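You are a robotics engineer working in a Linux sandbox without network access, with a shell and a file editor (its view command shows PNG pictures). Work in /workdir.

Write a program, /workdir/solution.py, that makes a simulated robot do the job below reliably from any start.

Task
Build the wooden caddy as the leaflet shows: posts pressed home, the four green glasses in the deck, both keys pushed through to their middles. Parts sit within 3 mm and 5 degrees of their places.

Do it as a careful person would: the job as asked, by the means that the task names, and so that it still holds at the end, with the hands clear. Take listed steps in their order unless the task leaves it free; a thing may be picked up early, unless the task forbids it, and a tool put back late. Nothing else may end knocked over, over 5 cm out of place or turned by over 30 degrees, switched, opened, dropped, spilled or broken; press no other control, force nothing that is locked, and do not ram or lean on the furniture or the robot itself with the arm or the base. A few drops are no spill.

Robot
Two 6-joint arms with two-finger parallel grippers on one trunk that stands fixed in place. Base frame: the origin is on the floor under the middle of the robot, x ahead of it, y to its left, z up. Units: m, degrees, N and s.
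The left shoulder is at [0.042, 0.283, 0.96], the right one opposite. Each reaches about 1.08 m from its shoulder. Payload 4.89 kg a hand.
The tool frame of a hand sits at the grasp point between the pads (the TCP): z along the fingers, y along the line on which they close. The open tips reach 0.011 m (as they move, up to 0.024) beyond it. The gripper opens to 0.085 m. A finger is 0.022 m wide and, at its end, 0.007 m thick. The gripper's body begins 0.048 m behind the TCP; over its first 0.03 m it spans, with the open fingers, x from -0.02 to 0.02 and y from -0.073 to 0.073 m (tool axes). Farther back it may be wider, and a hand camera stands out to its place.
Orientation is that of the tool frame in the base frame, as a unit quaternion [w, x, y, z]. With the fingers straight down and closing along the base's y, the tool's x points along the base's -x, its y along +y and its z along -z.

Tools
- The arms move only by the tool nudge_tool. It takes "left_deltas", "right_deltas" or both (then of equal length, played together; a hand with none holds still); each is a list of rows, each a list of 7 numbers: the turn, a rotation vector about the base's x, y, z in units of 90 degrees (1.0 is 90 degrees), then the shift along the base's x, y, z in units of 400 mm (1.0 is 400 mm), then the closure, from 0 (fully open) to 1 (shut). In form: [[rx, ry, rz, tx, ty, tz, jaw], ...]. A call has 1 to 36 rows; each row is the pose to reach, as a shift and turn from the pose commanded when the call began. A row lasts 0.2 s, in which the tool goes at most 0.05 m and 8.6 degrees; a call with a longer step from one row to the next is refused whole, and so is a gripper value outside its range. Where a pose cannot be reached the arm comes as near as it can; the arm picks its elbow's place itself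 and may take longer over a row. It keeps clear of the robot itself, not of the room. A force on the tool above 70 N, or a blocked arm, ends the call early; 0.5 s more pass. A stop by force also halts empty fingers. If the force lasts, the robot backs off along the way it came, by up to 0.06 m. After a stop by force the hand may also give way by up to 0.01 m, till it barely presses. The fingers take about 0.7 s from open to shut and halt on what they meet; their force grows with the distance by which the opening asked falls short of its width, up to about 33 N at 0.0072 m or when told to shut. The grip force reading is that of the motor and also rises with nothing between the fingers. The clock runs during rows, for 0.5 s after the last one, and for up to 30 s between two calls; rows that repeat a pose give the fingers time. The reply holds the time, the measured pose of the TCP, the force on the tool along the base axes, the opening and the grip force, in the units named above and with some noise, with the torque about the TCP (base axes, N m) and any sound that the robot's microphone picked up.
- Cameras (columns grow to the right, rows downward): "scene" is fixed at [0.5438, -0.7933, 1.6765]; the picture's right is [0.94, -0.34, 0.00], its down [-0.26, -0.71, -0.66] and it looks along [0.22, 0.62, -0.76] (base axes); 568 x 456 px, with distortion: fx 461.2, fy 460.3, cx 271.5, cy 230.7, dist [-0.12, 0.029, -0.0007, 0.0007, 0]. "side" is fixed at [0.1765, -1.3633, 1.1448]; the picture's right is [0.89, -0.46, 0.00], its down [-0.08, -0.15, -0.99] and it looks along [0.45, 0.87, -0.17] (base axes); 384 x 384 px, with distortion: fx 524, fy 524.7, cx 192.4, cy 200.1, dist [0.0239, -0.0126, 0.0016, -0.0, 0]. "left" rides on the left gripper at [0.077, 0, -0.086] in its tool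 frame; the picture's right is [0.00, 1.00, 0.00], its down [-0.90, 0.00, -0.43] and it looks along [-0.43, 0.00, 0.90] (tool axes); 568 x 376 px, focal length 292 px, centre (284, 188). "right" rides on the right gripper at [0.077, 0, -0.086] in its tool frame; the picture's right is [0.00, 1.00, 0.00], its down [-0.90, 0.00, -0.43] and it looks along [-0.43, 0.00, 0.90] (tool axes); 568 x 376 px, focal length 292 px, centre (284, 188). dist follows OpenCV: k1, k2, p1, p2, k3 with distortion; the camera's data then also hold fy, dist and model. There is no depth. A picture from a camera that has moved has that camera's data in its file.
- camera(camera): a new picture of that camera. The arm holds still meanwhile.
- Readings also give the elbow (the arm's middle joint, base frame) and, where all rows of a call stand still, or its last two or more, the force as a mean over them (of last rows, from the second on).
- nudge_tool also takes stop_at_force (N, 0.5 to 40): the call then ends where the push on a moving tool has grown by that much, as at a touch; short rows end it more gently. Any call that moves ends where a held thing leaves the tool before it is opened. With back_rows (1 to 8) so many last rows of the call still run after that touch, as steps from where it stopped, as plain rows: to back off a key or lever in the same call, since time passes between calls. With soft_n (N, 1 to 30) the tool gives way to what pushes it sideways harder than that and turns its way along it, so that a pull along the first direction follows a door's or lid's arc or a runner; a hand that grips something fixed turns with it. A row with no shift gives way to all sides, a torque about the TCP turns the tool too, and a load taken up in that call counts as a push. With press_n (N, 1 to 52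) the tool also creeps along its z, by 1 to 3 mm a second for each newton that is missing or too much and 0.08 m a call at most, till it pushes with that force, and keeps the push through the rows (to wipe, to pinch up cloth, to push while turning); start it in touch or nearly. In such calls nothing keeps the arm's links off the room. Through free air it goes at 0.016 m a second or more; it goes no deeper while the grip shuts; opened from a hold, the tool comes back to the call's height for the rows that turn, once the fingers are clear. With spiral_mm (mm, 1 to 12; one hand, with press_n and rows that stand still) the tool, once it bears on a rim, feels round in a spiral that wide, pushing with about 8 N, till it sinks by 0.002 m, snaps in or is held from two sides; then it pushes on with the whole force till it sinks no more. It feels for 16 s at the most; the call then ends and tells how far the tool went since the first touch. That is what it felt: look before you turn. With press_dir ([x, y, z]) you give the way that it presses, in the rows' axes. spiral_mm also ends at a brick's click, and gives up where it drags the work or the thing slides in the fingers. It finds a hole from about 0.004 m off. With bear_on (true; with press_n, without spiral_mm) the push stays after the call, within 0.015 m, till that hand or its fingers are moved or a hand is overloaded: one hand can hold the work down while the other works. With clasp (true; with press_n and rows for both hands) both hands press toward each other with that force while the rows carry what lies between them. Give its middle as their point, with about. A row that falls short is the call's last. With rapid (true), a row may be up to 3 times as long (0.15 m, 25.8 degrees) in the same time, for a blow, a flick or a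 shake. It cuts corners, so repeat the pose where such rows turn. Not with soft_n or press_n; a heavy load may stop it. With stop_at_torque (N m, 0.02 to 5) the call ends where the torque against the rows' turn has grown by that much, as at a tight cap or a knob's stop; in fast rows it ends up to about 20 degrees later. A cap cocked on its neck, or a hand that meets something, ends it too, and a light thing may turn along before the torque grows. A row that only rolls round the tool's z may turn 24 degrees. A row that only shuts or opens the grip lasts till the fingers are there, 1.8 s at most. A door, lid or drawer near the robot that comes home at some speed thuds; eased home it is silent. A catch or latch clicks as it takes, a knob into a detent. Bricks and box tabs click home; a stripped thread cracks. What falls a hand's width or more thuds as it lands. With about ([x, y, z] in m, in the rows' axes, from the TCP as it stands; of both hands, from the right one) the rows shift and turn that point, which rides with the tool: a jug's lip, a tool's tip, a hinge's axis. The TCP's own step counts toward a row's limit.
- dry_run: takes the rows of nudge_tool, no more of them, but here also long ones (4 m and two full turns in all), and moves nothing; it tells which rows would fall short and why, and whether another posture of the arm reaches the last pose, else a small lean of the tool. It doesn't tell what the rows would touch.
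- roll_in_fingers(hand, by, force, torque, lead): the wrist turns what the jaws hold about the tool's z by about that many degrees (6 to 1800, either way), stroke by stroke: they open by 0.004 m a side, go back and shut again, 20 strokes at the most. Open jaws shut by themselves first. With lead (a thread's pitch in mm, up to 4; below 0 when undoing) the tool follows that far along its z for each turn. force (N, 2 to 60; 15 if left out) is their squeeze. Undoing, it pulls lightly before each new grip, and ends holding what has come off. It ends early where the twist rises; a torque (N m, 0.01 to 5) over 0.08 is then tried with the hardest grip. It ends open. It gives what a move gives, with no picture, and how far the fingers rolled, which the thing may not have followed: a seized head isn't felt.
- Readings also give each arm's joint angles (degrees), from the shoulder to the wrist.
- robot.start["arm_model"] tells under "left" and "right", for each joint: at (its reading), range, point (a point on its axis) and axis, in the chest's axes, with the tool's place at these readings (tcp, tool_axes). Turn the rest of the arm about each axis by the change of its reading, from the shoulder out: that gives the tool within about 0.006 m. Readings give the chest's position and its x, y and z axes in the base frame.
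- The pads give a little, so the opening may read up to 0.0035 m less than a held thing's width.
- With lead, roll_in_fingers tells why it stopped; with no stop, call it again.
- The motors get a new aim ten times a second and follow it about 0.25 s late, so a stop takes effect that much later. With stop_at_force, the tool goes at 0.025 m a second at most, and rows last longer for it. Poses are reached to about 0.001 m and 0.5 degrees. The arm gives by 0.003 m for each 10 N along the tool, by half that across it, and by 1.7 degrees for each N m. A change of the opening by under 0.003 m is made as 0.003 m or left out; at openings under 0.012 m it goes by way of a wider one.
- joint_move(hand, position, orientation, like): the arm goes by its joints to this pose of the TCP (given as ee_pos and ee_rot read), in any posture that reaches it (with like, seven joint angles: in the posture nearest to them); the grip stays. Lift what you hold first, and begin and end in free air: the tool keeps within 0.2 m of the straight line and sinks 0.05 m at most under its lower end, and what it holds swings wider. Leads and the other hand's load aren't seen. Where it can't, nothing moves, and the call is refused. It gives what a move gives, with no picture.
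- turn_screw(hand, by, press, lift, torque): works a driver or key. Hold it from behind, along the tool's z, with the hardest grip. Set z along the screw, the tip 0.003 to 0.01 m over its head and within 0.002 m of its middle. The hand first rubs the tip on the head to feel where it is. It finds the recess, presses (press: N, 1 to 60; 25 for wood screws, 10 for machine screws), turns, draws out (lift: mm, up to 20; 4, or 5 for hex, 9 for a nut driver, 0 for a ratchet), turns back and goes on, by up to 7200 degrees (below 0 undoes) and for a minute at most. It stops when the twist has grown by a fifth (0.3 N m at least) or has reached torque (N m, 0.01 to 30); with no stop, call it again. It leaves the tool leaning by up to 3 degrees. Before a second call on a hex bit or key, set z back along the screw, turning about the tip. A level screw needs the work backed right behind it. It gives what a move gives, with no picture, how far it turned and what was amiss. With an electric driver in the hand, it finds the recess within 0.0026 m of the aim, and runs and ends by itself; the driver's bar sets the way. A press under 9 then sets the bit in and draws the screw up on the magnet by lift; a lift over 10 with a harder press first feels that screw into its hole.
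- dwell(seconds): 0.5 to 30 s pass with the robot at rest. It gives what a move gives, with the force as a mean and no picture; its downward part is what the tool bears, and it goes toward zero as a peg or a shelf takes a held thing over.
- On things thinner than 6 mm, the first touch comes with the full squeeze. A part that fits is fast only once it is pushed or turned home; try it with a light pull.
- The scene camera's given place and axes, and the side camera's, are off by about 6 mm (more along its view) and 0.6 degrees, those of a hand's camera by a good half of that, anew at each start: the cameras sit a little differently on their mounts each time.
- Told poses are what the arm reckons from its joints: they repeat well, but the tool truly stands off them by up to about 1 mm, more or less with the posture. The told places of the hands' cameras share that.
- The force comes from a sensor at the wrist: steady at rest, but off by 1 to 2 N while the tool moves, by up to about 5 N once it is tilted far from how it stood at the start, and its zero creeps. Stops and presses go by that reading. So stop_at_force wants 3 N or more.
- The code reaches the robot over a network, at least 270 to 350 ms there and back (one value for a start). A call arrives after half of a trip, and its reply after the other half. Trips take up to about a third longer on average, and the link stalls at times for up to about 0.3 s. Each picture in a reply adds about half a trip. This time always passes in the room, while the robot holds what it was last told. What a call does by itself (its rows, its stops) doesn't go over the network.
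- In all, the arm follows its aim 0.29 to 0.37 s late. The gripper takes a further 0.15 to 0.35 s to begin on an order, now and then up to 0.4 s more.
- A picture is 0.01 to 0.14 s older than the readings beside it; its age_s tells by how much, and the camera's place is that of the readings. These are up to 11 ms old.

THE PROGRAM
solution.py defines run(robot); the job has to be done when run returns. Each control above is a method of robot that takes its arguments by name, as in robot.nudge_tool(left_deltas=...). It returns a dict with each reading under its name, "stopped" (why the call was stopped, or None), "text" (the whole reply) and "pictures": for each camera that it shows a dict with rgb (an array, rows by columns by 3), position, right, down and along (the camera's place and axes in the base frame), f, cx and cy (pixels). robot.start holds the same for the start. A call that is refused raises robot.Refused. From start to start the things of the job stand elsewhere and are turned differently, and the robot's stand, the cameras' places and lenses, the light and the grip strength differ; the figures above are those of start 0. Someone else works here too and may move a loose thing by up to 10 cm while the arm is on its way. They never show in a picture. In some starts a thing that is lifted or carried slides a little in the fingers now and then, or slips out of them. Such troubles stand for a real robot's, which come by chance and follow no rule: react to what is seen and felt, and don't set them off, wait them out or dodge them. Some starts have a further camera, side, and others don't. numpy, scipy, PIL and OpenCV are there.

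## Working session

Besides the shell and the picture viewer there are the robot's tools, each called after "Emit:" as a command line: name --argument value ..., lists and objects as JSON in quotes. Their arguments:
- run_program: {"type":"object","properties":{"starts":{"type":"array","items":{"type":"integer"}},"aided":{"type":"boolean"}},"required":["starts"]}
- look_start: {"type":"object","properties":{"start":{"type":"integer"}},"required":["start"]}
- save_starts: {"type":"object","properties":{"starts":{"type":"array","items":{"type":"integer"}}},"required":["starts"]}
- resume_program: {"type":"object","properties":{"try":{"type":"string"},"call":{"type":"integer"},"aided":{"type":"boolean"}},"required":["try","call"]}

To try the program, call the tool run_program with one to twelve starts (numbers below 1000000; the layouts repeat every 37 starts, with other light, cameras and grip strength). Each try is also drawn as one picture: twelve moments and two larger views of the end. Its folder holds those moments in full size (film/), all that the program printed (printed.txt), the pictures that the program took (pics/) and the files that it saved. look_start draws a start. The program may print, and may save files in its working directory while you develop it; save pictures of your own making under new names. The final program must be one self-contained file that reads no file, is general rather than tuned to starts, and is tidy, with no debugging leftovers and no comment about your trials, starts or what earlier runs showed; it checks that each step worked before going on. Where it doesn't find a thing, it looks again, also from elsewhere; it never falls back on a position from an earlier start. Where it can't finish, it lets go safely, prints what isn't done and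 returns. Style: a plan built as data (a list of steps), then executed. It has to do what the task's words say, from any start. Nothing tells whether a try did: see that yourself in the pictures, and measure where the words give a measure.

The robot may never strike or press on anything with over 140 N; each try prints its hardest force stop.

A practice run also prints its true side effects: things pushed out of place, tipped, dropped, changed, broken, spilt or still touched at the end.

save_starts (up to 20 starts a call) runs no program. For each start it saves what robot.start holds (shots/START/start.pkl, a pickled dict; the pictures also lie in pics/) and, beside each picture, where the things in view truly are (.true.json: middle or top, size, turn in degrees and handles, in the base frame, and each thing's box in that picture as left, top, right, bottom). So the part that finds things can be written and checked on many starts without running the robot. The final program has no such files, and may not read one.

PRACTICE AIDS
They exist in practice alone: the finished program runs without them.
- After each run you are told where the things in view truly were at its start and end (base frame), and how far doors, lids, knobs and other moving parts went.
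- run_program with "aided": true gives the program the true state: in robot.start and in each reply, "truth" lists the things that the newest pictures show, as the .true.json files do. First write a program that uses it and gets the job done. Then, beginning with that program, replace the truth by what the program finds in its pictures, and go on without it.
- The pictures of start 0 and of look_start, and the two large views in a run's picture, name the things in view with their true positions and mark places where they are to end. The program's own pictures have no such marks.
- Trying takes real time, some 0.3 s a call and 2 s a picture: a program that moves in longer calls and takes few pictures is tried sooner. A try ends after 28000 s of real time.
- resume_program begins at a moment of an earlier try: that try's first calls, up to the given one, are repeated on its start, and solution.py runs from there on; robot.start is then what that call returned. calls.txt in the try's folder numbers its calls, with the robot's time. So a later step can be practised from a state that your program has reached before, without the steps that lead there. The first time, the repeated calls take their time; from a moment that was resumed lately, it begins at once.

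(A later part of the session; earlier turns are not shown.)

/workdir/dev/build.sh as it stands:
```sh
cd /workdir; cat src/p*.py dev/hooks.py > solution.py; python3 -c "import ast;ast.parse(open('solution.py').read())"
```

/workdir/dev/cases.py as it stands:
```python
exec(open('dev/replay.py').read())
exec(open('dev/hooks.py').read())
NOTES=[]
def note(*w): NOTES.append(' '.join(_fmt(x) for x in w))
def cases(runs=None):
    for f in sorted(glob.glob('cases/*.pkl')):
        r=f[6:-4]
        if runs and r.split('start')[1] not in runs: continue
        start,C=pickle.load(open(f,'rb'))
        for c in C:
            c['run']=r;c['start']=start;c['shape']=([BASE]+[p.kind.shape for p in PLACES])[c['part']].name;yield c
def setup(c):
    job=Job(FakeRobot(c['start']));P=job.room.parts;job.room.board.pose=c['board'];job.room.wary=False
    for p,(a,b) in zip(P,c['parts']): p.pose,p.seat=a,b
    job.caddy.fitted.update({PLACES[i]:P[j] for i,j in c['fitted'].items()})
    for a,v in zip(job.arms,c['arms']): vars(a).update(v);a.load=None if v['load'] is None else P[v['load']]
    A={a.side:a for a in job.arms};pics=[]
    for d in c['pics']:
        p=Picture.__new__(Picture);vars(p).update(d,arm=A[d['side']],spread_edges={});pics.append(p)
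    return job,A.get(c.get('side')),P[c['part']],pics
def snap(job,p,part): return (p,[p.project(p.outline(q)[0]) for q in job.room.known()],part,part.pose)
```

```bash
cd /workdir && cat src/p4_scout.py dev/hooks.py dev/t18.py dev/t6.py dev/sum.py
```

```text
# ------------------------------------------------------------------ finding the parts

SURE, LIKELY, POSSIBLE = 0.5, 0.38, 0.28  # degrees of likeness
FLOORS = 9, 19, 0, 29, 63  # mm above the table: board, strips, table, base, fitted deck
# Views for each arm's half of the board: along it, across it, distance, azimuth and dip.
SURVEY = [(0.3, 0.11, 0.3, 0, 90), (0.3, -0.07, 0.3, 0, 90), (0.14, 0.03, 0.24, 0, 55),
          (0.12, 0.05, 0.24, -90, 55), (0.2, 0.03, 0.24, 90, 70), (0.0, 0.05, 0.22, -30, 80)]
SWEEP = [(0.33, -0.07), (0.33, 0.13), (0.07, 0.13), (0.07, -0.1), (-0.15, 0.03), (-0.37, -0.07), (-0.37, 0.13)]


def leftward(pose):
    return pose if pose[1, 0] > 0 else pose @ turn(Z, 180)


class Scout:
    """Moves the hand cameras about to find the board and the loose parts."""

    def __init__(self, room, caddy, arms):
        self.room, self.caddy, self.arms = room, caddy, arms

    def on_board(self, along, across):
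        return apply(self.room.board.pose, np.array([along, across, 0.015]))

    def look_at(self, point, distance, sights):
        """Pictures of the point by the nearer free hand, along those of the sight lines it can get near."""
        arm = min((arm for arm in self.arms if not arm.load), key=lambda arm: norm(arm.foot - point))
        arm.other.park()
        arm.open()
        pictures = []
        for sight in np.atleast_2d(sights):
            with contextlib.suppress(Trouble):
                pictures.append(arm.view(point, distance, sight))
        return pictures

    def plausible(self, shape, found, least):
        """The found poses over that likeness which could be further parts, the best first."""
        poses = []
        for value, pose in sorted(found, key=lambda entry: -entry[0]):
            apart = all(Part(shape, other).distance(pose[:3, 3]) > 0 for other in poses)
            if value > least and apart and rests(Part(shape, pose), self.room, 3 * MM):
                note("plausible", shape.name, least, value, pose)
                poses.append(pose)
        return poses

    def accept(self, shape, found, least):
        for part, pose in zip(self.room.missing(shape), self.plausible(shape, found, least)):
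            part.pose = pose

    def examine(self, part, lean):
        """The likeness and the pose of a doubtful find, as close views from three sides show them."""
        pictures = self.look_at(part.middle, 0.16 + part.shape.half[2], heading((-75, 0, 75), -55))
        if not pictures:
            return 0.0, part.pose
        return max((settled(Part(part.shape, pose), pictures, lean) for pose in (part.pose, end_for_end(part.pose))),
                   key=lambda entry: entry[0])

    def spot(self, shape, pictures, lean=0.3, sure=SURE):
        """Gives the missing parts of this shape the poses that the pictures, or closer ones, bear out."""
        if not self.room.missing(shape):
            return
        pictures = [picture.without(self.room.known()) for picture in pictures]
        corners = np.array([self.on_board(*corner)[:2] for corner in grid((-0.57, 0.48), (-0.21, 0.29))])
        region = np.array([corners.min(0), corners.max(0)])
        found = []
        for floors in FLOORS[:3], FLOORS[3:]:
            if self.room.missing(shape):
                for floor in floors:
                    found += candidates(shape, self.room, pictures, region, self.room.table + floor * MM, lean)
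                self.accept(shape, found, sure)
        examined = []
        for pose in self.plausible(shape, found, POSSIBLE)[:len(self.room.missing(shape)) + 2]:
            if self.room.missing(shape):
                examined.append(self.examine(Part(shape, pose), lean))
                note("examined", shape.name, *examined[-1])
                self.accept(shape, examined, sure)
        self.accept(shape, examined, LIKELY)

    def spot_all(self, pictures, lean=0.3):
        self.spot(self.caddy.base.shape, pictures, lean)
        if self.caddy.base.pose is not None:
            self.caddy.settle()
            for shape in DECK, POST, HANDLE, KEY, GLASS:
                self.spot(shape, pictures, lean)

    def find_board(self):
        for ahead, aside in (0.62, 0.2), (0.7, 0.28), (0.5, 0.24):
            pictures = []
            for arm in self.arms:
                arm.go(shift([ahead, arm.sign * aside, 1.15]) @ turn(Y, 12) @ DOWN)
                pictures.append(arm.look())
                arm.grey = pictures[-1].grey()
            stance, level = BOARD.stances[0]
            for pose in proposals(BOARD, shift(TABLE_HEIGHT * Z) @ stance, TABLE_HEIGHT + level, pictures,
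                                  np.array([[0.4, -0.3], [1.0, 0.3]]))[:1]:
                self.room.board.pose = leftward(pose)
                calibrate([self.room.board], pictures)
                note("board", likeness(self.room.board, pictures), self.room.board.pose)
                for shape in DECK, BASE, POST, HANDLE:
                    self.spot(shape, pictures, sure=POSSIBLE)
                if len(self.room.known()) > 3:
                    return pictures
            self.room.forget()
        raise Trouble("the work board with the wooden parts is not to be seen")

    def survey(self):
        """Looks the board over from several sides, calibrates the cameras and finds the parts."""
        self.room.forget()
        pictures = self.find_board()
        for arm in self.arms:
            arm.other.park()
            for along, across, distance, azimuth, dip in SURVEY:
                point, azimuth = self.on_board(arm.sign * along, across), arm.sign * azimuth
                with contextlib.suppress(Trouble):
                    pictures.append(arm.view(point, distance, heading(azimuth, -dip), -azimuth))
        wooden = self.room.known(but=[self.room.board])
        calibrate(wooden, pictures)
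        fit(self.room.board, pictures, freedom((0.02, 0.02, 0.5), (3, 3, 1)))
        for part in wooden:
            part.pose = None
        self.spot_all(pictures)

    def search(self):
        """Looks for the missing parts where they were last, then all over the board and around it."""
        self.room.wary = True
        last = [np.array([*part.last_seen[:2], self.room.table + 0.02])
                for part in self.room.missing() if part.last_seen is not None]
        everywhere = [self.on_board(*point) for point in SWEEP]
        pictures = []
        for points, sights in (last, heading((-70, 70), -65)), (everywhere, -Z), (everywhere, heading(0, -55)):
            if points and self.room.missing():
                note("search", len(points), [part.shape.name for part in self.room.missing()])
                pictures += [picture for point in points for picture in self.look_at(point, 0.28, sights)]
                self.spot_all(pictures, lean=3)
        self.room.wary = False




# ---- DEV HOOKS
import pickle as _pk, time as _tm, traceback as _tb, os as _os
_LOG=[];_N=[0]
def _fmt(w):
    if isinstance(w,np.ndarray):
        if w.shape==(4,4): return 'p%s x%s z%s'%(_fmt((w[:3,3]*1000)),_fmt(w[:3,0]),_fmt(w[:3,2]))
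        if w.shape==(6,): return '<%s|%s>'%(_fmt(np.degrees(w[:3]))[1:-1],_fmt(w[3:]*1000)[1:-1])
        return '['+' '.join(_fmt(x) for x in w)+']'
    if isinstance(w,(list,tuple)): return '['+' '.join(_fmt(x) for x in w)+']'
    if isinstance(w,(float,np.floating)): return '%.1f'%w if abs(w)>=10 else '%.2f'%w if abs(w)>=.1 or abs(w)<.005 else '%.3f'%w
    return str(w)
def note(*words):
    line='#%d '%_N[0]+' '.join(_fmt(w) for w in words)
    if _os.environ.get('REPLAY'): _print(line)
    else:
        with open('notes.txt','a') as f: f.write(line+'\n')
import builtins as _b
_print=_b.print
def print(*a):
    if not _os.environ.get('REPLAY'): _print(*a)
    note('PRINT',*a)
class _Rec:
    def __init__(s,r):
        s.r=r;s.start=r.start;s.Refused=r.Refused;s.f=open('rec.pkl','wb');_pk.dump(dict(r.start),s.f)
    def __getattr__(s,n):
        def call(**k):
            o=getattr(s.r,n)(**k);_N[0]+=1;_pk.dump((n,k,dict(o)),s.f);s.f.flush()
            t=o['text']
            if 'heard' in t: note('HEARD',t[t.index('heard'):][:60].split('\n')[0])
            if o['stopped'] and 'stop_at_force' not in k: note('STOPPED',o['stopped'])
            if 'out of reach' in t: note('REACH')
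            return o
        return call
_STATE=None;_CP={}
def checkpoint(job,label):
    P=job.room.parts
    d=dict(board=job.room.board.pose,wary=job.room.wary,parts=[{k:v for k,v in vars(p).items() if k!='shape'} for p in P],fitted={PLACES.index(s):P.index(p) for s,p in job.caddy.fitted.items()},label=label,source=job.source and (next(i for i,p in enumerate(PLACES) if p.kind is job.source[0]),job.source[1]),
      arms=[dict({k:getattr(a,k) for k in('aim','opening','mount','grey','grip','pose','gap','force')},load=P.index(a.load) if a.load else None) for a in job.arms])
    note('CHECKPOINT',label)
    if not _os.environ.get('REPLAY'): _CP[_N[0]]=d;_pk.dump(_CP,open('cp.pkl','wb'))
def restore(robot,d):
    job=Job(robot);P=job.room.parts;job.room.board.pose=d['board'];job.room.wary=d['wary']
    for p,v in zip(P,d['parts']): vars(p).update(v)
    job.caddy.fitted.update({PLACES[i]:P[j] for i,j in d['fitted'].items()});job.label=d['label'];job.source=d.get('source') and (PLACES[d['source'][0]].kind,d['source'][1])
    for a,v in zip(job.arms,d['arms']): vars(a).update(v);a.load=None if v['load'] is None else P[v['load']]
    if P[0].pose is None: P[0].shape=assembly('caddy',[(BASE,np.eye(4))]+[(p.shape,p.seat) for p in job.caddy.fitted.values() if p.shape.colour=='wood'])
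    return job
def resumed(job):
    for step in PLAN[[s.name for s in PLAN].index(job.label):]:
        if not job.carry_out(step): break
_run=run
def run(robot):
    t=_tm.time();c=_tm.process_time()
    try:
        if _STATE:
            import base64
            st,d,n=_pk.loads(base64.b64decode(_STATE));r=_Rec(robot);r.start=st;_N[0]=n;resumed(restore(r,d))
        else: _run(_Rec(robot))
    except Exception: print(_tb.format_exc()[-900:])
    note('END real %.0f cpu %.0f'%(_tm.time()-t,_tm.process_time()-c))
# gauge on empty seats; base likeness in confirm pictures, also with the caddy displaced
exec(open('dev/cases.py').read())
R={}
last=None
for c in cases(sys.argv[1:]):
    job,arm,part,pics=setup(c);cd=job.caddy
    if c['kind']=='gauge' and len(c['guesses'])>1:
        place=PLACES[c['place']];v=job.gauge(place,part,c['guesses'],pics);R.setdefault('seat '+c['shape'],[]).append(v)
        R.setdefault('err '+c['shape'],[]).append(norm(part.middle-(cd.base.pose@part.seat)[:3,3])*1000)
        R.setdefault('base '+c['shape'],[]).append(likeness(cd.base,pics))
        cd.base.pose=shift([0,.02,0])@cd.base.pose;cd.settle();R.setdefault('moved base',[]).append(likeness(cd.base,pics))
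        # the next empty place of the same kind
        for q in PLACES:
            if q.kind is place.kind and q not in cd.fitted:
                g=Part(q.kind.shape);job.room.parts.append(g);cd.add(q,g,q.seats[0])
                R.setdefault('empty '+c['shape'],[]).append(job.gauge(q,g,[cd.before(q,d*MM)@g.pose for d in np.linspace(0,q.kind.travel,5)],pics));break
for k,v in sorted(R.items()): _print(k,len(v),np.percentile(v,[0,10,50,90,100]))
exec(open('dev/lib.py').read())
os.environ['REPLAY']='1';exec(open('dev/hooks.py').read())
import json
def truth(s):
    T=[]
    for f in glob.glob(f'shots/{s}/pics/*.true.json'):
        j=json.load(open(f))
        for t in (j if isinstance(j,list) else j['things']):
            if not any(u['name']==t['name'] and norm(np.array(u['centre'])-t['centre'])<.01 for u in T): T.append(t)
    return T
class Sim:
    "kinematic stand-in: no pictures"
    Refused=KeyError
    def __init__(s,start): s.start=start;s.rows=0
    def nudge_tool(s,**k):
        o=dict(stopped=None,text='snap' if 'press_n' in k else '')
        for a in s.job.arms:
            p,g=a.pose,a.gap
            if a.side+'_deltas' in k:
                r=np.array(k[a.side+'_deltas']);s.rows+=len(r);P=nudged(a.aim,np.vstack([np.zeros(6),r[:,:6]])*np.repeat([np.pi/2,.4],3));d=step_between(P[:-1],P[1:])
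                assert norm(d[:,3:]).max()<.05 and np.degrees(norm(d[:,:3])).max()<8.6
                p=P[-1];g=a.opening or s.width
                if k.get('stop_at_force')==4: p=shift(.005*Z)@p
                if k.get('stop_at_force') in (6,8) and a.load: p=shift(.003*Z)@p
            o.update({a.side+'_ee_rot':np.roll(Rotation.from_matrix(p[:3,:3]).as_quat(),1),a.side+'_ee_pos':p[:3,3],a.side+'_ft_force':[0,0,0],a.side+'_finger_gap':g})
        return o
def blind():
    G=globals();G['fit']=lambda *a:None;G['likeness']=lambda *a:1.;Arm.look=lambda s:None;Job.measure=lambda *a:None
    Job.gauge=lambda *a:1.;Scout.search=lambda s:setattr(s.room,'wary',False);G['note']=lambda *a:None;G['checkpoint']=lambda *a:None
def setup(s):
    sim=Sim(pickle.load(open(f'shots/{s}/start.pkl','rb')));job=sim.job=Job(sim)
    T=truth(s);K=[('caddy deck',0,0,783),('caddy base',115,0,779),('caddy handle',-80,0,785),('long grey work board',45,0,769),('pale key',155,225,784),('pale key',155,285,784),('caddy post',-17,217,778),('caddy post',-17,295,778)]
    o=[np.array(t['centre'])-np.array(k[1:])*MM for k in K[:4] for t in T if t['name']==k[0]][0]
    B,parts=true_parts([t for t in T if 'green' in t['name']]+[dict(name=k[0],centre=o+np.array(k[1:])*MM) for k in K]);job.room.board.pose=B
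    for q in parts:
        for p in job.room.missing(q.shape)[:1]: p.pose=q.pose
    for p in job.room.loose(GLASS):
        dx=(p.middle-job.room.board.middle)[0]
        if p.middle[2]<.79 and (dx>.145 or (s==8 and dx>-.01)): p.pose=nudged(p.pose,np.array([0,0,.35 if s!=8 else -.2,0,0,0]))
    job.room.wary=False
    return sim,job
if __name__=='__main__':
    blind();og=Job.take
    def g(s,G):
        arm,part,grasp,gap=G.arm,G.part,G.grasp,G.opening
        out.append('%s%d/%d'%(arm.side[0],(gap-part.shape.width)*1000+.5,np.degrees(np.arccos(-(part.pose@grasp)[2,2].clip(-1,1)))));og(s,G)
    Job.take=g
    for s in map(int,sys.argv[1:]):
        sim,job=setup(s);t=time.time();out=[p.shape.name+'?' for p in job.room.missing()]
        for step in PLAN[1:]:
            sim.width=step.place.kind.shape.width if step.action is Job.fit else 0
            try: step.action(job,step.place)
            except Trouble as e:
                out.append(f'[{step.name}: {e}]')
                for a in job.arms: a.load=None
                if step.place not in job.caddy.fitted: job.caddy.add(step.place,[p for p in job.room.parts if p.shape is step.place.kind.shape and p.seat is None][0],step.place.seats[0])
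        _print(s,_fmt(job.caddy.base.middle[:2]),*out,sim.rows,'%.0fs'%(time.time()-t),flush=True)
import sys,re,glob,numpy as np
num=lambda s:[float(x) for x in re.findall(r'-?\d+\.?\d*',s)]
for d in sorted(glob.glob('/workdir/runs/%s_*'%sys.argv[1]),key=lambda d:int(d.split('start')[1])):
    if len(sys.argv)>2 and d.split('start')[1] not in sys.argv[2:]: continue
    L=open(d+'/notes.txt').read().split('\n');step='';M={};ev=[]
    def lo(k,v): M[k]=min(M.get(k,9),v)
    def hi(k,v): M[k]=max(M.get(k,0),v)
    for l in L:
        w=l.split()
        if len(w)<2: continue
        if w[1]=='CHECKPOINT': step=next((k for k in('glass','deck','handle','key','post') if k in l),'')[:1]
        elif w[1]=='pick': lo('pick '+('w' if step in 'pdh' else step),float(w[4]))
        elif w[1]=='measure':
            v=num(l)[1:];b=v[:2] if v[0]+v[1]+.04>v[2]+v[3] else v[2:4];lo('held '+step,b[0]);lo('base',b[1])
            if np.linalg.norm(v[7:10])>2.5 or np.linalg.norm(v[4:7])>2.5: ev.append('%s slide %s %.1fmm %.1fd'%(w[0],step,np.linalg.norm(v[7:10]),np.linalg.norm(v[4:7])))
        elif w[1]=='gauge': lo('seat '+step,max(num(l.split('[')[1].split(']')[0])));hi('rock',abs(num(l.split('<')[1])[1]))
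        elif w[1]=='confirm': v=num(l)[1:];hi('err '+step,np.linalg.norm(v[3:]));hi('ang',np.linalg.norm(v[:3]))
        elif w[1]=='slid' and float(w[2])>2.5: ev.append('%s caught %s %s'%(w[0],step,w[2]))
        elif w[1]=='thread' and float(w[2])-float(w[3])>2: ev.append('%s keycaught %s'%(w[0],w[2]))
        elif w[1]=='press': hi('press',float(w[2]))
        elif w[1]=='HEARD' and 'snap' in l: M['snaps']=M.get('snaps',0)+1
        elif w[1]=='examined': ev.append('%s exam %s %s'%(w[0],w[2][0],w[3]))
        elif w[1] in('HEARD','REACH','search','cannot') or w[1]=='STOPPED' and 'left the' not in l: ev.append(l[:70])
        elif w[1]=='PRINT': ev.append(w[0]+' !'+l.split('PRINT')[1].split(':')[-1][:70])
        elif w[1]=='END': ev.append(w[3]+'s')
    print(d.split('/')[-1],' '.join('%s=%.2g'%(k.replace(' ','.'),v) for k,v in sorted(M.items())));print('    ','; '.join(ev))
```

```bash
cd /workdir && cat dev/cases.py | head -40; ls cases | wc -l; (timeout 500 python3 dev/t18.py > /tmp/t18.txt 2>&1 &) ; timeout 500 python3 dev/t6.py 8 22 15 13 29 4 2>&1 | tail -20; cat /tmp/t18.txt
```

```text
exec(open('dev/replay.py').read())
exec(open('dev/hooks.py').read())
NOTES=[]
def note(*w): NOTES.append(' '.join(_fmt(x) for x in w))
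def cases(runs=None):
    for f in sorted(glob.glob('cases/*.pkl')):
        r=f[6:-4]
        if runs and r.split('start')[1] not in runs: continue
        start,C=pickle.load(open(f,'rb'))
        for c in C:
            c['run']=r;c['start']=start;c['shape']=([BASE]+[p.kind.shape for p in PLACES])[c['part']].name;yield c
def setup(c):
    job=Job(FakeRobot(c['start']));P=job.room.parts;job.room.board.pose=c['board'];job.room.wary=False
    for p,(a,b) in zip(P,c['parts']): p.pose,p.seat=a,b
    job.caddy.fitted.update({PLACES[i]:P[j] for i,j in c['fitted'].items()})
    for a,v in zip(job.arms,c['arms']): vars(a).update(v);a.load=None if v['load'] is None else P[v['load']]
    A={a.side:a for a in job.arms};pics=[]
    for d in c['pics']:
        p=Picture.__new__(Picture);vars(p).update(d,arm=A[d['side']],spread_edges={});pics.append(p)
    return job,A.get(c.get('side')),P[c['part']],pics
def snap(job,p,part): return (p,[p.project(p.outline(q)[0]) for q in job.room.known()],part,part.pose)
10
8 [0.75 0.030] l24/45 l24/45 l24/0 r24/10 r24/5 r-1/31 r24/0 r24/61 l24/0 l24/29 l24/29 2103 64s
22 [0.80 -0.020] l24/39 l24/39 r24/0 r24/9 r24/5 r2/71 r24/66 r24/9 l24/29 l24/29 2046 19s
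15 [0.70 0.080] l24/45 l24/45 l24/0 r24/5 r24/4 r24/71 r-1/26 r24/5 l24/0 l24/24 l24/29 2109 32s
13 [0.70 0.030] l24/45 l24/39 l24/0 r24/5 r24/0 r24/71 r24/71 l24/0 l24/24 l24/29 2026 19s
29 [0.85 0.030] l24/34 l24/34 l24/9 r24/24 r24/14 r24/66 r24/56 l24/15 l24/29 l24/29 2135 13s
4 [0.70 0.080] l24/45 l24/45 l24/0 r24/10 r24/0 r24/0 r24/71 l24/0 l24/24 l24/29 1942 25s
base deck 10 [0.61 0.61 0.73 0.77 0.81]
base glass 42 [0.45 0.55 0.64 0.71 0.77]
base handle 9 [0.66 0.67 0.78 0.84 0.87]
base key 29 [0.5  0.61 0.73 0.81 0.88]
base post 20 [0.61 0.63 0.71 0.81 0.84]
empty glass 33 [0.03 0.04 0.08 0.12 0.19]
empty key 10 [0.   0.   0.   0.01 0.08]
empty post 10 [0.   0.   0.07 0.12 0.16]
err deck 10 [0.62 0.63 0.78 1.02 1.16]
err glass 42 [0.3  0.46 0.97 1.91 2.45]
err handle 9 [0.23 0.39 0.71 0.93 0.95]
err key 29 [0.62 0.76 1.04 1.63 1.95]
err post 20 [1.08 1.12 1.43 1.91 2.42]
moved base 110 [0.11 0.15 0.32 0.51 0.61]
seat deck 10 [0.63 0.63 0.67 0.72 0.73]
seat glass 42 [0.46 0.51 0.59 0.66 0.7 ]
seat handle 9 [0.6  0.63 0.67 0.7  0.72]
seat key 29 [0.53 0.55 0.62 0.65 0.7 ]
seat post 20 [0.56 0.6  0.64 0.68 0.71]
```

```bash
cd /workdir && sh dev/build.sh && python3 -c "import solution" && du -sh runs && df -h . | tail -1
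```

```text
2.1G	runs
/dev/vda        252G  4.1G   78G   5% /
```

Emit:
run_program --starts '[103,41,82,89,105,108,140,99]'

```text
start 103: the program ran to its end; ended at 1160 s after 409 calls; force stops 0; side effects: none; picture: runs/019_start103/film.png
truly, at the start (base frame, m): pale key middle [0.89, 0.315, 0.784], turned -90.0 degrees; pale key middle [0.89, 0.255, 0.784], turned -90.0 degrees; caddy deck middle [0.735, 0.03, 0.783], turned -90.0 degrees; caddy handle middle [0.655, 0.03, 0.785], turned -90.0 degrees; green shot glass middle [0.662, -0.287, 0.801], turned -51.0 degrees; green shot glass middle [0.91, -0.359, 0.781], turned -2.0 degrees; green shot glass middle [0.742, -0.213, 0.801], turned -98.0 degrees; green shot glass middle [0.752, -0.359, 0.781], turned 17.0 degrees; caddy post middle [0.718, 0.325, 0.778], turned -2.0 degrees; caddy post middle [0.718, 0.247, 0.778], turned -2.0 degrees; long grey work board middle [0.78, 0.03, 0.769], turned -90.0 degrees; caddy base middle [0.85, 0.03, 0.779], turned -90.0 degrees
truly, at the end (base frame, m): pale key middle [0.871, 0.158, 0.928], turned -94.0 degrees; pale key middle [0.851, -0.113, 0.928], turned -95.0 degrees; caddy deck middle [0.86, 0.023, 0.819], turned -95.0 degrees; caddy handle middle [0.861, 0.023, 0.917], turned -95.0 degrees; green shot glass middle [0.867, 0.11, 0.821], turned -19.0 degrees; green shot glass middle [0.853, -0.062, 0.821], turned -20.0 degrees; green shot glass middle [0.862, 0.051, 0.821], turned -70.0 degrees; green shot glass middle [0.857, -0.006, 0.821], turned -129.0 degrees; caddy post middle [0.849, -0.113, 0.862], turned -94.0 degrees; caddy post middle [0.871, 0.158, 0.862], turned -95.0 degrees
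truly, parts that move: kitchen scale tare button slides from 0 (shut) to 2 (open) mm: -0 at the start, -0 to -0 on the way, -0 at the end; table carton front wall turns from 0 (shut) to 90 (open) degrees: -0 at the start, -0 to -0 on the way, -0 at the end; table carton top flap turns from 0 (shut) to 100 (open) degrees: -0 at the start, -0 to -0 on the way, -0 at the end; table carton slotted tuck turns from 0 (shut) to 80 (open) degrees: 0 at the start, 0 to 0 on the way, 0 at the end; spare carton front wall turns from 0 (shut) to 90 (open) degrees: -0 at the start, -0 to -0 on the way, -0 at the end; spare carton top flap turns from 0 (shut) to 100 (open) degrees: -0 at the start, -0 to -0 on the way, -0 at the end
put glass 3 in the deck: the glass does not sit in its place
The caddy is built.

start 41: the program ran to its end; ended at 830 s after 301 calls; force stops 0; side effects: none; picture: runs/019_start41/film.png
truly, at the start (base frame, m): pale key middle [0.74, 0.365, 0.784], turned -90.0 degrees; pale key middle [0.74, 0.305, 0.784], turned -90.0 degrees; caddy deck middle [0.585, 0.08, 0.783], turned -90.0 degrees; caddy handle middle [0.505, 0.08, 0.785], turned -90.0 degrees; green shot glass middle [0.47, -0.215, 0.801], turned -37.0 degrees; green shot glass middle [0.641, -0.129, 0.801], turned 161.0 degrees; green shot glass middle [0.565, -0.307, 0.781], turned -37.0 degrees; green shot glass middle [0.715, -0.214, 0.801], turned -16.0 degrees; caddy post middle [0.568, 0.375, 0.778], turned 2.0 degrees; caddy post middle [0.568, 0.297, 0.778], turned 2.0 degrees; caddy leaflet middle [0.932, -0.314, 0.893], turned -92.0 degrees; caddy base middle [0.7, 0.08, 0.779], turned -90.0 degrees; long grey work board middle [0.63, 0.08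, 0.769], turned -90.0 degrees; kitchen scale tare button middle [0.744, 0.495, 0.779], slid to -0.0 (shut 0.0, open 0.002)
truly, at the end (base frame, m): pale key middle [0.701, 0.216, 0.928], turned -90.0 degrees; pale key middle [0.7, -0.056, 0.928], turned -90.0 degrees; caddy deck middle [0.7, 0.08, 0.819], turned -90.0 degrees; caddy handle middle [0.701, 0.08, 0.917], turned -90.0 degrees; green shot glass middle [0.7, 0.11, 0.821], turned -8.0 degrees; green shot glass middle [0.701, 0.167, 0.821], turned -154.0 degrees; green shot glass middle [0.699, -0.005, 0.821], turned -39.0 degrees; green shot glass middle [0.699, 0.052, 0.821], turned 14.0 degrees; caddy post middle [0.7, 0.216, 0.862], turned 90.0 degrees; caddy post middle [0.7, -0.056, 0.862], turned -90.0 degrees
truly, parts that move: kitchen scale tare button slides from 0 (shut) to 2 (open) mm: -0 at the start, -0 to -0 on the way, -0 at the end; table carton top flap turns from 0 (shut) to 100 (open) degrees: -0 at the start, -0 to -0 on the way, -0 at the end; table carton front wall turns from 0 (shut) to 90 (open) degrees: -0 at the start, -0 to -0 on the way, -0 at the end; table carton slotted tuck turns from 0 (shut) to 80 (open) degrees: 0 at the start, 0 to 0 on the way, 0 at the end
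The caddy is built.

start 82: the program ran to its end; ended at 955 s after 329 calls; force stops 0; side effects: none; picture: runs/019_start82/film.png
truly, at the start (base frame, m): pale key middle [0.79, 0.315, 0.784], turned -90.0 degrees; pale key middle [0.79, 0.255, 0.784], turned -90.0 degrees; caddy deck middle [0.635, 0.03, 0.783], turned -90.0 degrees; caddy handle middle [0.555, 0.03, 0.785], turned -90.0 degrees; green shot glass middle [0.626, -0.348, 0.781], turned -175.0 degrees; green shot glass middle [0.735, -0.204, 0.801], turned -141.0 degrees; green shot glass middle [0.677, -0.357, 0.781], turned 4.0 degrees; green shot glass middle [0.784, -0.29, 0.801], turned 72.0 degrees; caddy post middle [0.618, 0.325, 0.778], turned -2.0 degrees; caddy post middle [0.618, 0.247, 0.778], turned -2.0 degrees; table carton top flap middle [0.905, 0.21, 0.828], turned to -0.0 degrees (shut 0.0, open 100.0); table carton front wall middle [0.879, 0.21, 0.795], turned to -0.0 degrees (shut 0.0, open 90.0); table carton slotted tuck middle [0.932, 0.21, 0.818], turned to 0.0 degrees (shut 0.0, open 80.0); kitchen scale tare button middle [0.794, 0.445, 0.779], slid to -0.0 (shut 0.0, open 0.002); caddy base middle [0.75, 0.03, 0.779], turned -90.0 degrees; long grey work board middle [0.68, 0.03, 0.769], turned -90.0 degrees
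truly, at the end (base frame, m): pale key middle [0.75, 0.166, 0.928], turned -90.0 degrees; pale key middle [0.75, -0.106, 0.928], turned -90.0 degrees; caddy deck middle [0.751, 0.03, 0.819], turned -90.0 degrees; caddy handle middle [0.751, 0.03, 0.917], turned -90.0 degrees; green shot glass middle [0.75, 0.0, 0.821], turned -179.0 degrees; green shot glass middle [0.75, 0.116, 0.821], turned -95.0 degrees; green shot glass middle [0.75, -0.055, 0.821], turned 91.0 degrees; green shot glass middle [0.75, 0.06, 0.821], turned 102.0 degrees; caddy post middle [0.75, -0.106, 0.862], turned -90.0 degrees; caddy post middle [0.75, 0.166, 0.862], turned -90.0 degrees
truly, parts that move: table carton top flap turns from 0 (shut) to 100 (open) degrees: -0 at the start, -0 to -0 on the way, -0 at the end; table carton front wall turns from 0 (shut) to 90 (open) degrees: -0 at the start, -0 to -0 on the way, -0 at the end; table carton slotted tuck turns from 0 (shut) to 80 (open) degrees: 0 at the start, 0 to 0 on the way, 0 at the end; kitchen scale tare button slides from 0 (shut) to 2 (open) mm: -0 at the start, -0 to -0 on the way, -0 at the end
stand the left post in the base: the post slipped out of the fingers
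stand the left post in the base: the post is not where it was
The caddy is built.

start 89: the program ran to its end; ended at 1008 s after 346 calls; force stops 0; side effects: none; picture: runs/019_start89/film.png
truly, at the start (base frame, m): pale key middle [0.74, 0.365, 0.784], turned -90.0 degrees; pale key middle [0.74, 0.305, 0.784], turned -90.0 degrees; caddy deck middle [0.585, 0.08, 0.783], turned -90.0 degrees; caddy handle middle [0.505, 0.08, 0.785], turned -90.0 degrees; green shot glass middle [0.506, -0.138, 0.801], turned 136.0 degrees; green shot glass middle [0.712, -0.179, 0.801], turned -93.0 degrees; green shot glass middle [0.581, -0.295, 0.781], turned 31.0 degrees; green shot glass middle [0.792, -0.3, 0.781], turned 26.0 degrees; caddy post middle [0.568, 0.375, 0.778], turned -3.0 degrees; caddy post middle [0.568, 0.297, 0.778], turned -3.0 degrees; kitchen scale tare button middle [0.744, 0.495, 0.779], slid to -0.0 (shut 0.0, open 0.002); caddy leaflet middle [0.917, -0.318, 0.893], turned -89.0 degrees; caddy base middle [0.7, 0.08, 0.779], turned -90.0 degrees; long grey work board middle [0.63, 0.08, 0.769], turned -90.0 degrees; table carton top flap middle [0.855, 0.26, 0.828], turned to -0.0 degrees (shut 0.0, open 100.0); table carton front wall middle [0.829, 0.26, 0.795], turned to -0.0 degrees (shut 0.0, open 90.0)
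truly, at the end (base frame, m): pale key middle [0.699, 0.216, 0.928], turned -90.0 degrees; pale key middle [0.701, -0.056, 0.928], turned -90.0 degrees; caddy deck middle [0.701, 0.08, 0.819], turned -90.0 degrees; caddy handle middle [0.701, 0.08, 0.917], turned -90.0 degrees; green shot glass middle [0.7, 0.166, 0.821], turned -165.0 degrees; green shot glass middle [0.7, 0.109, 0.821], turned -60.0 degrees; green shot glass middle [0.7, 0.051, 0.821], turned -136.0 degrees; green shot glass middle [0.7, -0.007, 0.821], turned 120.0 degrees; caddy post middle [0.7, -0.056, 0.862], turned -90.0 degrees; caddy post middle [0.7, 0.216, 0.862], turned -91.0 degrees
truly, parts that move: kitchen scale tare button slides from 0 (shut) to 2 (open) mm: -0 at the start, -0 to -0 on the way, -0 at the end; table carton top flap turns from 0 (shut) to 100 (open) degrees: -0 at the start, -0 to -0 on the way, -0 at the end; table carton front wall turns from 0 (shut) to 90 (open) degrees: -0 at the start, -0 to -0 on the way, -0 at the end; table carton slotted tuck turns from 0 (shut) to 80 (open) degrees: 0 at the start, 0 to 0 on the way, 0 at the end
put glass 1 in the deck: the glass is not where it was
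put glass 4 in the deck: the fingers did not get round the glass
The caddy is built.

start 105: the program ran to its end; ended at 935 s after 348 calls; force stops 0; side effects: none; picture: runs/019_start105/film.png
truly, at the start (base frame, m): pale key middle [0.84, 0.315, 0.784], turned -90.0 degrees; pale key middle [0.84, 0.255, 0.784], turned -90.0 degrees; caddy deck middle [0.685, 0.03, 0.783], turned -90.0 degrees; caddy handle middle [0.605, 0.03, 0.785], turned -90.0 degrees; green shot glass middle [0.701, -0.183, 0.801], turned -143.0 degrees; green shot glass middle [0.903, -0.352, 0.781], turned 48.0 degrees; green shot glass middle [0.778, -0.201, 0.801], turned -76.0 degrees; green shot glass middle [0.874, -0.217, 0.801], turned 93.0 degrees; caddy post middle [0.668, 0.325, 0.778], turned 0.0 degrees; caddy post middle [0.668, 0.247, 0.778], turned 0.0 degrees; kitchen scale tare button middle [0.844, 0.445, 0.779], slid to -0.0 (shut 0.0, open 0.002); table carton top flap middle [0.955, 0.21, 0.828], turned to -0.0 degrees (shut 0.0, open 100.0); table carton front wall middle [0.929, 0.21, 0.795], turned to -0.0 degrees (shut 0.0, open 90.0); kitchen scale middle [0.93, 0.5, 0.769], turned -90.0 degrees; table carton slotted tuck middle [0.982, 0.21, 0.818], turned to 0.0 degrees (shut 0.0, open 80.0); shot glass middle [1.01, 0.287, 0.794], turned -90.0 degrees
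truly, at the end (base frame, m): pale key middle [0.804, 0.165, 0.928], turned -91.0 degrees; pale key middle [0.801, -0.106, 0.928], turned -90.0 degrees; caddy deck middle [0.802, 0.03, 0.819], turned -90.0 degrees; caddy handle middle [0.802, 0.03, 0.917], turned -90.0 degrees; green shot glass middle [0.802, 0.116, 0.821], turned -114.0 degrees; green shot glass middle [0.802, -0.057, 0.821], turned -78.0 degrees; green shot glass middle [0.801, 0.058, 0.821], turned -62.0 degrees; green shot glass middle [0.801, 0.0, 0.821], turned 109.0 degrees; caddy post middle [0.8, -0.106, 0.862], turned -90.0 degrees; caddy post middle [0.802, 0.166, 0.862], turned -90.0 degrees
truly, parts that move: kitchen scale tare button slides from 0 (shut) to 2 (open) mm: -0 at the start, -0 to -0 on the way, -0 at the end; table carton top flap turns from 0 (shut) to 100 (open) degrees: -0 at the start, -0 to -0 on the way, -0 at the end; table carton front wall turns from 0 (shut) to 90 (open) degrees: -0 at the start, -0 to -0 on the way, -0 at the end; table carton slotted tuck turns from 0 (shut) to 80 (open) degrees: 0 at the start, 0 to 0 on the way, 0 at the end
The caddy is built.

start 108: the program did not end by itself; ended at 352 s after 118 calls; force stops 0; side effects: none; picture: runs/019_start108/film.png
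truly, at the start (base frame, m): pale key middle [0.79, 0.265, 0.784], turned -90.0 degrees; pale key middle [0.79, 0.205, 0.784], turned -90.0 degrees; caddy deck middle [0.635, -0.02, 0.783], turned -90.0 degrees; caddy handle middle [0.555, -0.02, 0.785], turned -90.0 degrees; green shot glass middle [0.659, -0.257, 0.801], turned 178.0 degrees; green shot glass middle [0.677, -0.42, 0.781], turned -163.0 degrees; green shot glass middle [0.832, -0.401, 0.781], turned 124.0 degrees; green shot glass middle [0.756, -0.247, 0.801], turned -49.0 degrees; caddy post middle [0.618, 0.275, 0.778], turned -4.0 degrees; caddy post middle [0.618, 0.197, 0.778], turned -4.0 degrees; kitchen scale tare button middle [0.794, 0.395, 0.779], slid to -0.0 (shut 0.0, open 0.002); table carton top flap middle [0.905, 0.16, 0.828], turned to -0.0 degrees (shut 0.0, open 100.0); table carton front wall middle [0.879, 0.16, 0.795], turned to -0.0 degrees (shut 0.0, open 90.0); table carton slotted tuck middle [0.932, 0.16, 0.818], turned to 0.0 degrees (shut 0.0, open 80.0); long grey work board middle [0.68, -0.02, 0.769], turned -90.0 degrees; shot glass middle [0.96, 0.237, 0.794], turned -90.0 degrees
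truly, at the end (base frame, m): pale key middle [0.79, 0.265, 0.784], turned -90.0 degrees; pale key middle [0.79, 0.205, 0.784], turned -90.0 degrees; caddy deck middle [0.751, -0.02, 0.819], turned -90.0 degrees; caddy handle middle [0.555, -0.02, 0.785], turned -90.0 degrees; green shot glass middle [0.659, -0.257, 0.801], turned 178.0 degrees; green shot glass middle [0.677, -0.42, 0.781], turned -163.0 degrees; green shot glass middle [0.832, -0.401, 0.781], turned 124.0 degrees; green shot glass middle [0.756, -0.247, 0.801], turned -49.0 degrees; caddy post middle [0.75, -0.156, 0.862], turned -90.0 degrees; caddy post middle [0.75, 0.116, 0.862], turned -90.0 degrees; caddy base middle [0.75, -0.02, 0.779], turned -90.0 degrees; long grey work board middle [0.68, -0.02, 0.769], turned -90.0 degrees; table carton front wall middle [0.879, 0.16, 0.795], turned to -0.0 degrees (shut 0.0, open 90.0); table carton top flap middle [0.905, 0.16, 0.828], turned to -0.0 degrees (shut 0.0, open 100.0); shot glass middle [0.96, 0.082, 0.794], turned 125.0 degrees; table carton slotted tuck middle [0.932, 0.16, 0.818], turned to 0.0 degrees (shut 0.0, open 80.0)
truly, parts that move: kitchen scale tare button slides from 0 (shut) to 2 (open) mm: -0 at the start, -0 to -0 on the way, -0 at the end; table carton top flap turns from 0 (shut) to 100 (open) degrees: -0 at the start, -0 to -0 on the way, -0 at the end; table carton front wall turns from 0 (shut) to 90 (open) degrees: -0 at the start, -0 to -0 on the way, -0 at the end; table carton slotted tuck turns from 0 (shut) to 80 (open) degrees: 0 at the start, 0 to 0 on the way, 0 at the end

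start 140: the program ran to its end; ended at 907 s after 310 calls; force stops 0; side effects: none; picture: runs/019_start140/film.png
truly, at the start (base frame, m): pale key middle [0.89, 0.315, 0.784], turned -90.0 degrees; pale key middle [0.89, 0.255, 0.784], turned -90.0 degrees; caddy deck middle [0.735, 0.03, 0.783], turned -90.0 degrees; caddy handle middle [0.655, 0.03, 0.785], turned -90.0 degrees; green shot glass middle [0.662, -0.287, 0.801], turned -51.0 degrees; green shot glass middle [0.91, -0.359, 0.781], turned -2.0 degrees; green shot glass middle [0.742, -0.213, 0.801], turned -98.0 degrees; green shot glass middle [0.752, -0.359, 0.781], turned 17.0 degrees; caddy post middle [0.718, 0.325, 0.778], turned -2.0 degrees; caddy post middle [0.718, 0.247, 0.778], turned -2.0 degrees; kitchen scale tare button middle [0.894, 0.445, 0.779], slid to -0.0 (shut 0.0, open 0.002); kitchen scale middle [0.98, 0.5, 0.769], turned -90.0 degrees; table carton top flap middle [1.005, 0.21, 0.828], turned to -0.0 degrees (shut 0.0, open 100.0); table carton front wall middle [0.979, 0.21, 0.795], turned to -0.0 degrees (shut 0.0, open 90.0); table carton slotted tuck middle [1.032, 0.21, 0.818], turned to 0.0 degrees (shut 0.0, open 80.0); shot glass middle [1.06, 0.287, 0.794], turned -90.0 degrees
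truly, at the end (base frame, m): pale key middle [0.852, 0.166, 0.928], turned -90.0 degrees; pale key middle [0.852, -0.106, 0.928], turned -90.0 degrees; caddy deck middle [0.851, 0.03, 0.819], turned -90.0 degrees; caddy handle middle [0.85, 0.029, 0.917], turned -90.0 degrees; green shot glass middle [0.849, 0.117, 0.821], turned -21.0 degrees; green shot glass middle [0.85, -0.056, 0.821], turned -15.0 degrees; green shot glass middle [0.85, 0.059, 0.821], turned -83.0 degrees; green shot glass middle [0.85, 0.0, 0.821], turned -129.0 degrees; caddy post middle [0.85, -0.106, 0.862], turned -90.0 degrees; caddy post middle [0.85, 0.166, 0.862], turned -90.0 degrees
truly, parts that move: kitchen scale tare button slides from 0 (shut) to 2 (open) mm: -0 at the start, -0 to -0 on the way, -0 at the end; table carton top flap turns from 0 (shut) to 100 (open) degrees: -0 at the start, -0 to -0 on the way, -0 at the end; table carton front wall turns from 0 (shut) to 90 (open) degrees: -0 at the start, -0 to -0 on the way, -0 at the end; table carton slotted tuck turns from 0 (shut) to 80 (open) degrees: 0 at the start, 0 to 0 on the way, 0 at the end
The caddy is built.

start 99: the program ran to its end; ended at 928 s after 332 calls; force stops 0; side effects: none; picture: runs/019_start99/film.png
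truly, at the start (base frame, m): pale key middle [0.79, 0.365, 0.784], turned -90.0 degrees; pale key middle [0.79, 0.305, 0.784], turned -90.0 degrees; caddy deck middle [0.635, 0.08, 0.783], turned -90.0 degrees; caddy handle middle [0.555, 0.08, 0.785], turned -90.0 degrees; green shot glass middle [0.616, -0.17, 0.801], turned 18.0 degrees; green shot glass middle [0.789, -0.169, 0.801], turned 84.0 degrees; green shot glass middle [0.755, -0.307, 0.781], turned -1.0 degrees; green shot glass middle [0.698, -0.313, 0.781], turned 7.0 degrees; caddy post middle [0.618, 0.375, 0.778], turned -3.0 degrees; caddy post middle [0.618, 0.297, 0.778], turned -3.0 degrees; long grey work board middle [0.68, 0.08, 0.769], turned -90.0 degrees; caddy base middle [0.75, 0.08, 0.779], turned -90.0 degrees
truly, at the end (base frame, m): pale key middle [0.751, 0.216, 0.928], turned -90.0 degrees; pale key middle [0.752, -0.056, 0.928], turned -90.0 degrees; caddy deck middle [0.75, 0.08, 0.819], turned -90.0 degrees; caddy handle middle [0.75, 0.079, 0.917], turned -90.0 degrees; green shot glass middle [0.751, 0.166, 0.821], turned 50.0 degrees; green shot glass middle [0.751, 0.109, 0.821], turned 114.0 degrees; green shot glass middle [0.751, 0.051, 0.821], turned 73.0 degrees; green shot glass middle [0.751, -0.006, 0.821], turned 59.0 degrees; caddy post middle [0.75, 0.216, 0.862], turned 89.0 degrees; caddy post middle [0.75, -0.056, 0.862], turned -90.0 degrees
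truly, parts that move: table carton top flap turns from 0 (shut) to 100 (open) degrees: -0 at the start, -0 to -0 on the way, -0 at the end; table carton front wall turns from 0 (shut) to 90 (open) degrees: -0 at the start, -0 to -0 on the way, -0 at the end; kitchen scale tare button slides from 0 (shut) to 2 (open) mm: -0 at the start, -0 to -0 on the way, -0 at the end; table carton slotted tuck turns from 0 (shut) to 80 (open) degrees: 0 at the start, 0 to 0 on the way, 0 at the end
The caddy is built.
```

```bash
cd /workdir && python3 dev/sum.py 019; ls -la runs/019_start108; tail -8 runs/019_start108/notes.txt; cat runs/019_start108/printed.txt | tail; tail -3 runs/019_start108/calls.txt
```

```text
019_start41 ang=1.2 base=0.67 err.d=0.97 err.g=1.9 err.h=1.1 err.k=1 err.p=1.6 held.d=0.63 held.g=0.6 held.h=0.68 held.k=0.62 held.p=0.61 pick.g=0.53 pick.k=0.5 pick.w=0.74 press=25 rock=0.45 seat.d=0.66 seat.g=0.5 seat.h=0.65 seat.k=0.55 seat.p=0.6 snaps=2
     #301 ! The caddy is built.; 1008s
019_start82 ang=1 base=0.6 err.d=1.1 err.g=1.2 err.h=0.46 err.k=0.99 err.p=1.4 held.d=0.66 held.g=0.65 held.h=0.75 held.k=0.65 held.p=0.69 pick.g=0.62 pick.k=0.5 pick.w=0 press=25 rock=0.39 seat.d=0.68 seat.g=0.61 seat.h=0.71 seat.k=0.61 seat.p=0.68 snaps=2
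     #71 ! the post slipped out of the fingers; #71 search 1 [post]; #78 ! the post is not where it was; #78 search 1 [post]; #282 slide k 2.9mm 1.0d; #329 ! The caddy is built.; 1188s
019_start89 ang=1.9 base=0.64 err.d=0.66 err.g=1.4 err.h=0.61 err.k=2.3 err.p=2.2 held.d=0.66 held.g=0.56 held.h=0.69 held.k=0.59 held.p=0.66 pick.g=0.005 pick.k=0.55 pick.w=0.75 press=25 rock=0.97 seat.d=0.68 seat.g=0.53 seat.h=0.67 seat.k=0.55 seat.p=0.66 snaps=2
     #38 exam g 0.52; #88 caught p 11.6; #132 ! the glass is not where it was; #132 search 1 [glass]; #213 ! the fingers did not get round the glass; #213 search 1 [glass]; #346 ! The caddy is built.; 1223s
019_start99 ang=1.3 base=0.65 err.d=1.1 err.g=1.3 err.h=0.53 err.k=2.7 err.p=1.5 held.d=0.62 held.g=0.57 held.h=0.66 held.k=0.6 held.p=0.6 pick.g=0.53 pick.k=0.46 pick.w=0.78 press=25 rock=0.58 seat.d=0.65 seat.g=0.55 seat.h=0.68 seat.k=0.55 seat.p=0.67 snaps=2
     #38 exam g 0.52; #44 exam g 0.55; #229 slide g 5.2mm 0.9d; #332 ! The caddy is built.; 1130s
019_start103 ang=3.2 base=0.53 err.d=0.83 err.g=3.8 err.h=2 err.k=2.1 err.p=1.5 held.d=0.64 held.g=0.51 held.h=0.7 held.k=0.56 held.p=0.63 pick.g=0.48 pick.k=0.46 pick.w=0.79 press=25 rock=1.2 seat.d=0.66 seat.g=0.36 seat.h=0.59 seat.k=0.5 seat.p=0.61 snaps=2
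     #38 exam g 0.56; #118 caught d 95.1; #205 ! the glass does not sit in its place; #205 search 2 [caddy glass]; #224 exam g 0.067; #224 search 7 [glass]; #247 exam g 0.26; #254 exam g 0.24; #261 exam g 0.22; #261 search 7 [glass]; #330 caught h 35.1; #336 caught h 14.5; #337 STOPPED stopped in row 3 (right hand): it sank and bears again, o; #409 ! The caddy is built.; 1315s
019_start105 ang=1.3 base=0.62 err.d=0.81 err.g=1.8 err.h=0.61 err.k=1.6 err.p=1.3 held.d=0.66 held.g=0.54 held.h=0.65 held.k=0.67 held.p=0.69 pick.g=0.67 pick.k=0.46 pick.w=0.79 press=25 rock=0.43 seat.d=0.67 seat.g=0.57 seat.h=0.68 seat.k=0.59 seat.p=0.66 snaps=2
     #38 exam g 0.53; #225 caught g 10.2; #231 caught g 10.1; #233 caught g 9.56; #237 slide g 4.4mm 1.0d; #239 caught g 12.7; #241 caught g 12.3; #245 slide g 3.5mm 1.0d; #247 caught g 14.5; #248 STOPPED stopped in row 3 (right hand): it sank and bears again, o; #272 caught h 34.3; #278 caught h 36.4; #279 STOPPED stopped in row 3 (left hand): it sank and bears again, or; #348 ! The caddy is built.; 1212s
019_start108 ang=1 base=0.69 err.d=0.95 err.p=1.7 held.d=0.68 held.p=0.68 pick.w=0.82 press=25 rock=0.4 seat.d=0.66 seat.p=0.65 snaps=2
     
019_start140 ang=1.1 base=0.64 err.d=0.97 err.g=1.8 err.h=0.63 err.k=1.7 err.p=1.3 held.d=0.66 held.g=0.59 held.h=0.65 held.k=0.68 held.p=0.69 pick.g=0.46 pick.k=0.53 pick.w=0.83 press=25 rock=0.27 seat.d=0.71 seat.g=0.61 seat.h=0.7 seat.k=0.62 seat.p=0.69 snaps=2
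     #38 exam g 0.64; #310 ! The caddy is built.; 1095s
total 26212
drwxr-xr-x  4 agent agent     4096 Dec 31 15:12 .
drwxr-xr-x 40 agent agent     4096 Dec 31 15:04 ..
-rw-r--r--  1 agent agent     2432 Jan  1  1970 calls.txt
-rw-r--r--  1 agent agent    12668 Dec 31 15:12 cp.pkl
drwxr-xr-x  2 agent agent     4096 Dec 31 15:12 film
-rw-r--r--  1 agent agent  1512280 Jan  1  1970 film.png
-rw-r--r--  1 agent agent     4751 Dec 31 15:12 notes.txt
drwxr-xr-x  2 agent agent     4096 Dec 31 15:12 pics
-rw-r--r--  1 agent agent        0 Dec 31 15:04 printed.txt
-rw-r--r--  1 agent agent 25180955 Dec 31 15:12 rec.pkl
-rw-r--r--  1 agent agent    93467 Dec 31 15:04 solution.py
#100 gap 0.058 None
#106 measure [[0.70 0.69] [0.70 0.69] [0.70 0.68]] <0.045 0.11 -0.00|0.46 -0.12 -0.18> <-0.044 -0.022 -0.13|-0.022 -0.50 0.74>
#110 measure [[0.68 0.69] [0.69 0.69] [0.69 0.69]] <0.029 0.14 0.096|-0.054 0.090 -0.12> <-0.027 -0.015 0.020|0.11 -0.028 0.28>
#111 entry <0.18 0.38 -0.050|0.21 -0.24 -0.20>
#113 slid 0.20 [-0.80 -0.30 7.40]
#118 gauge [0.66 0.11 0.089 0.13 0.19] caddy <-0.015 -0.40 0.11|-0.66 0.42 -0.38>
#118 confirm <0.22 0.97 0.084|0.63 0.22 -0.68>
#118 CHECKPOINT put glass 1 in the deck
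116 350.9 s nudge_tool
117 351.2 s camera
118 351.7 s camera
```

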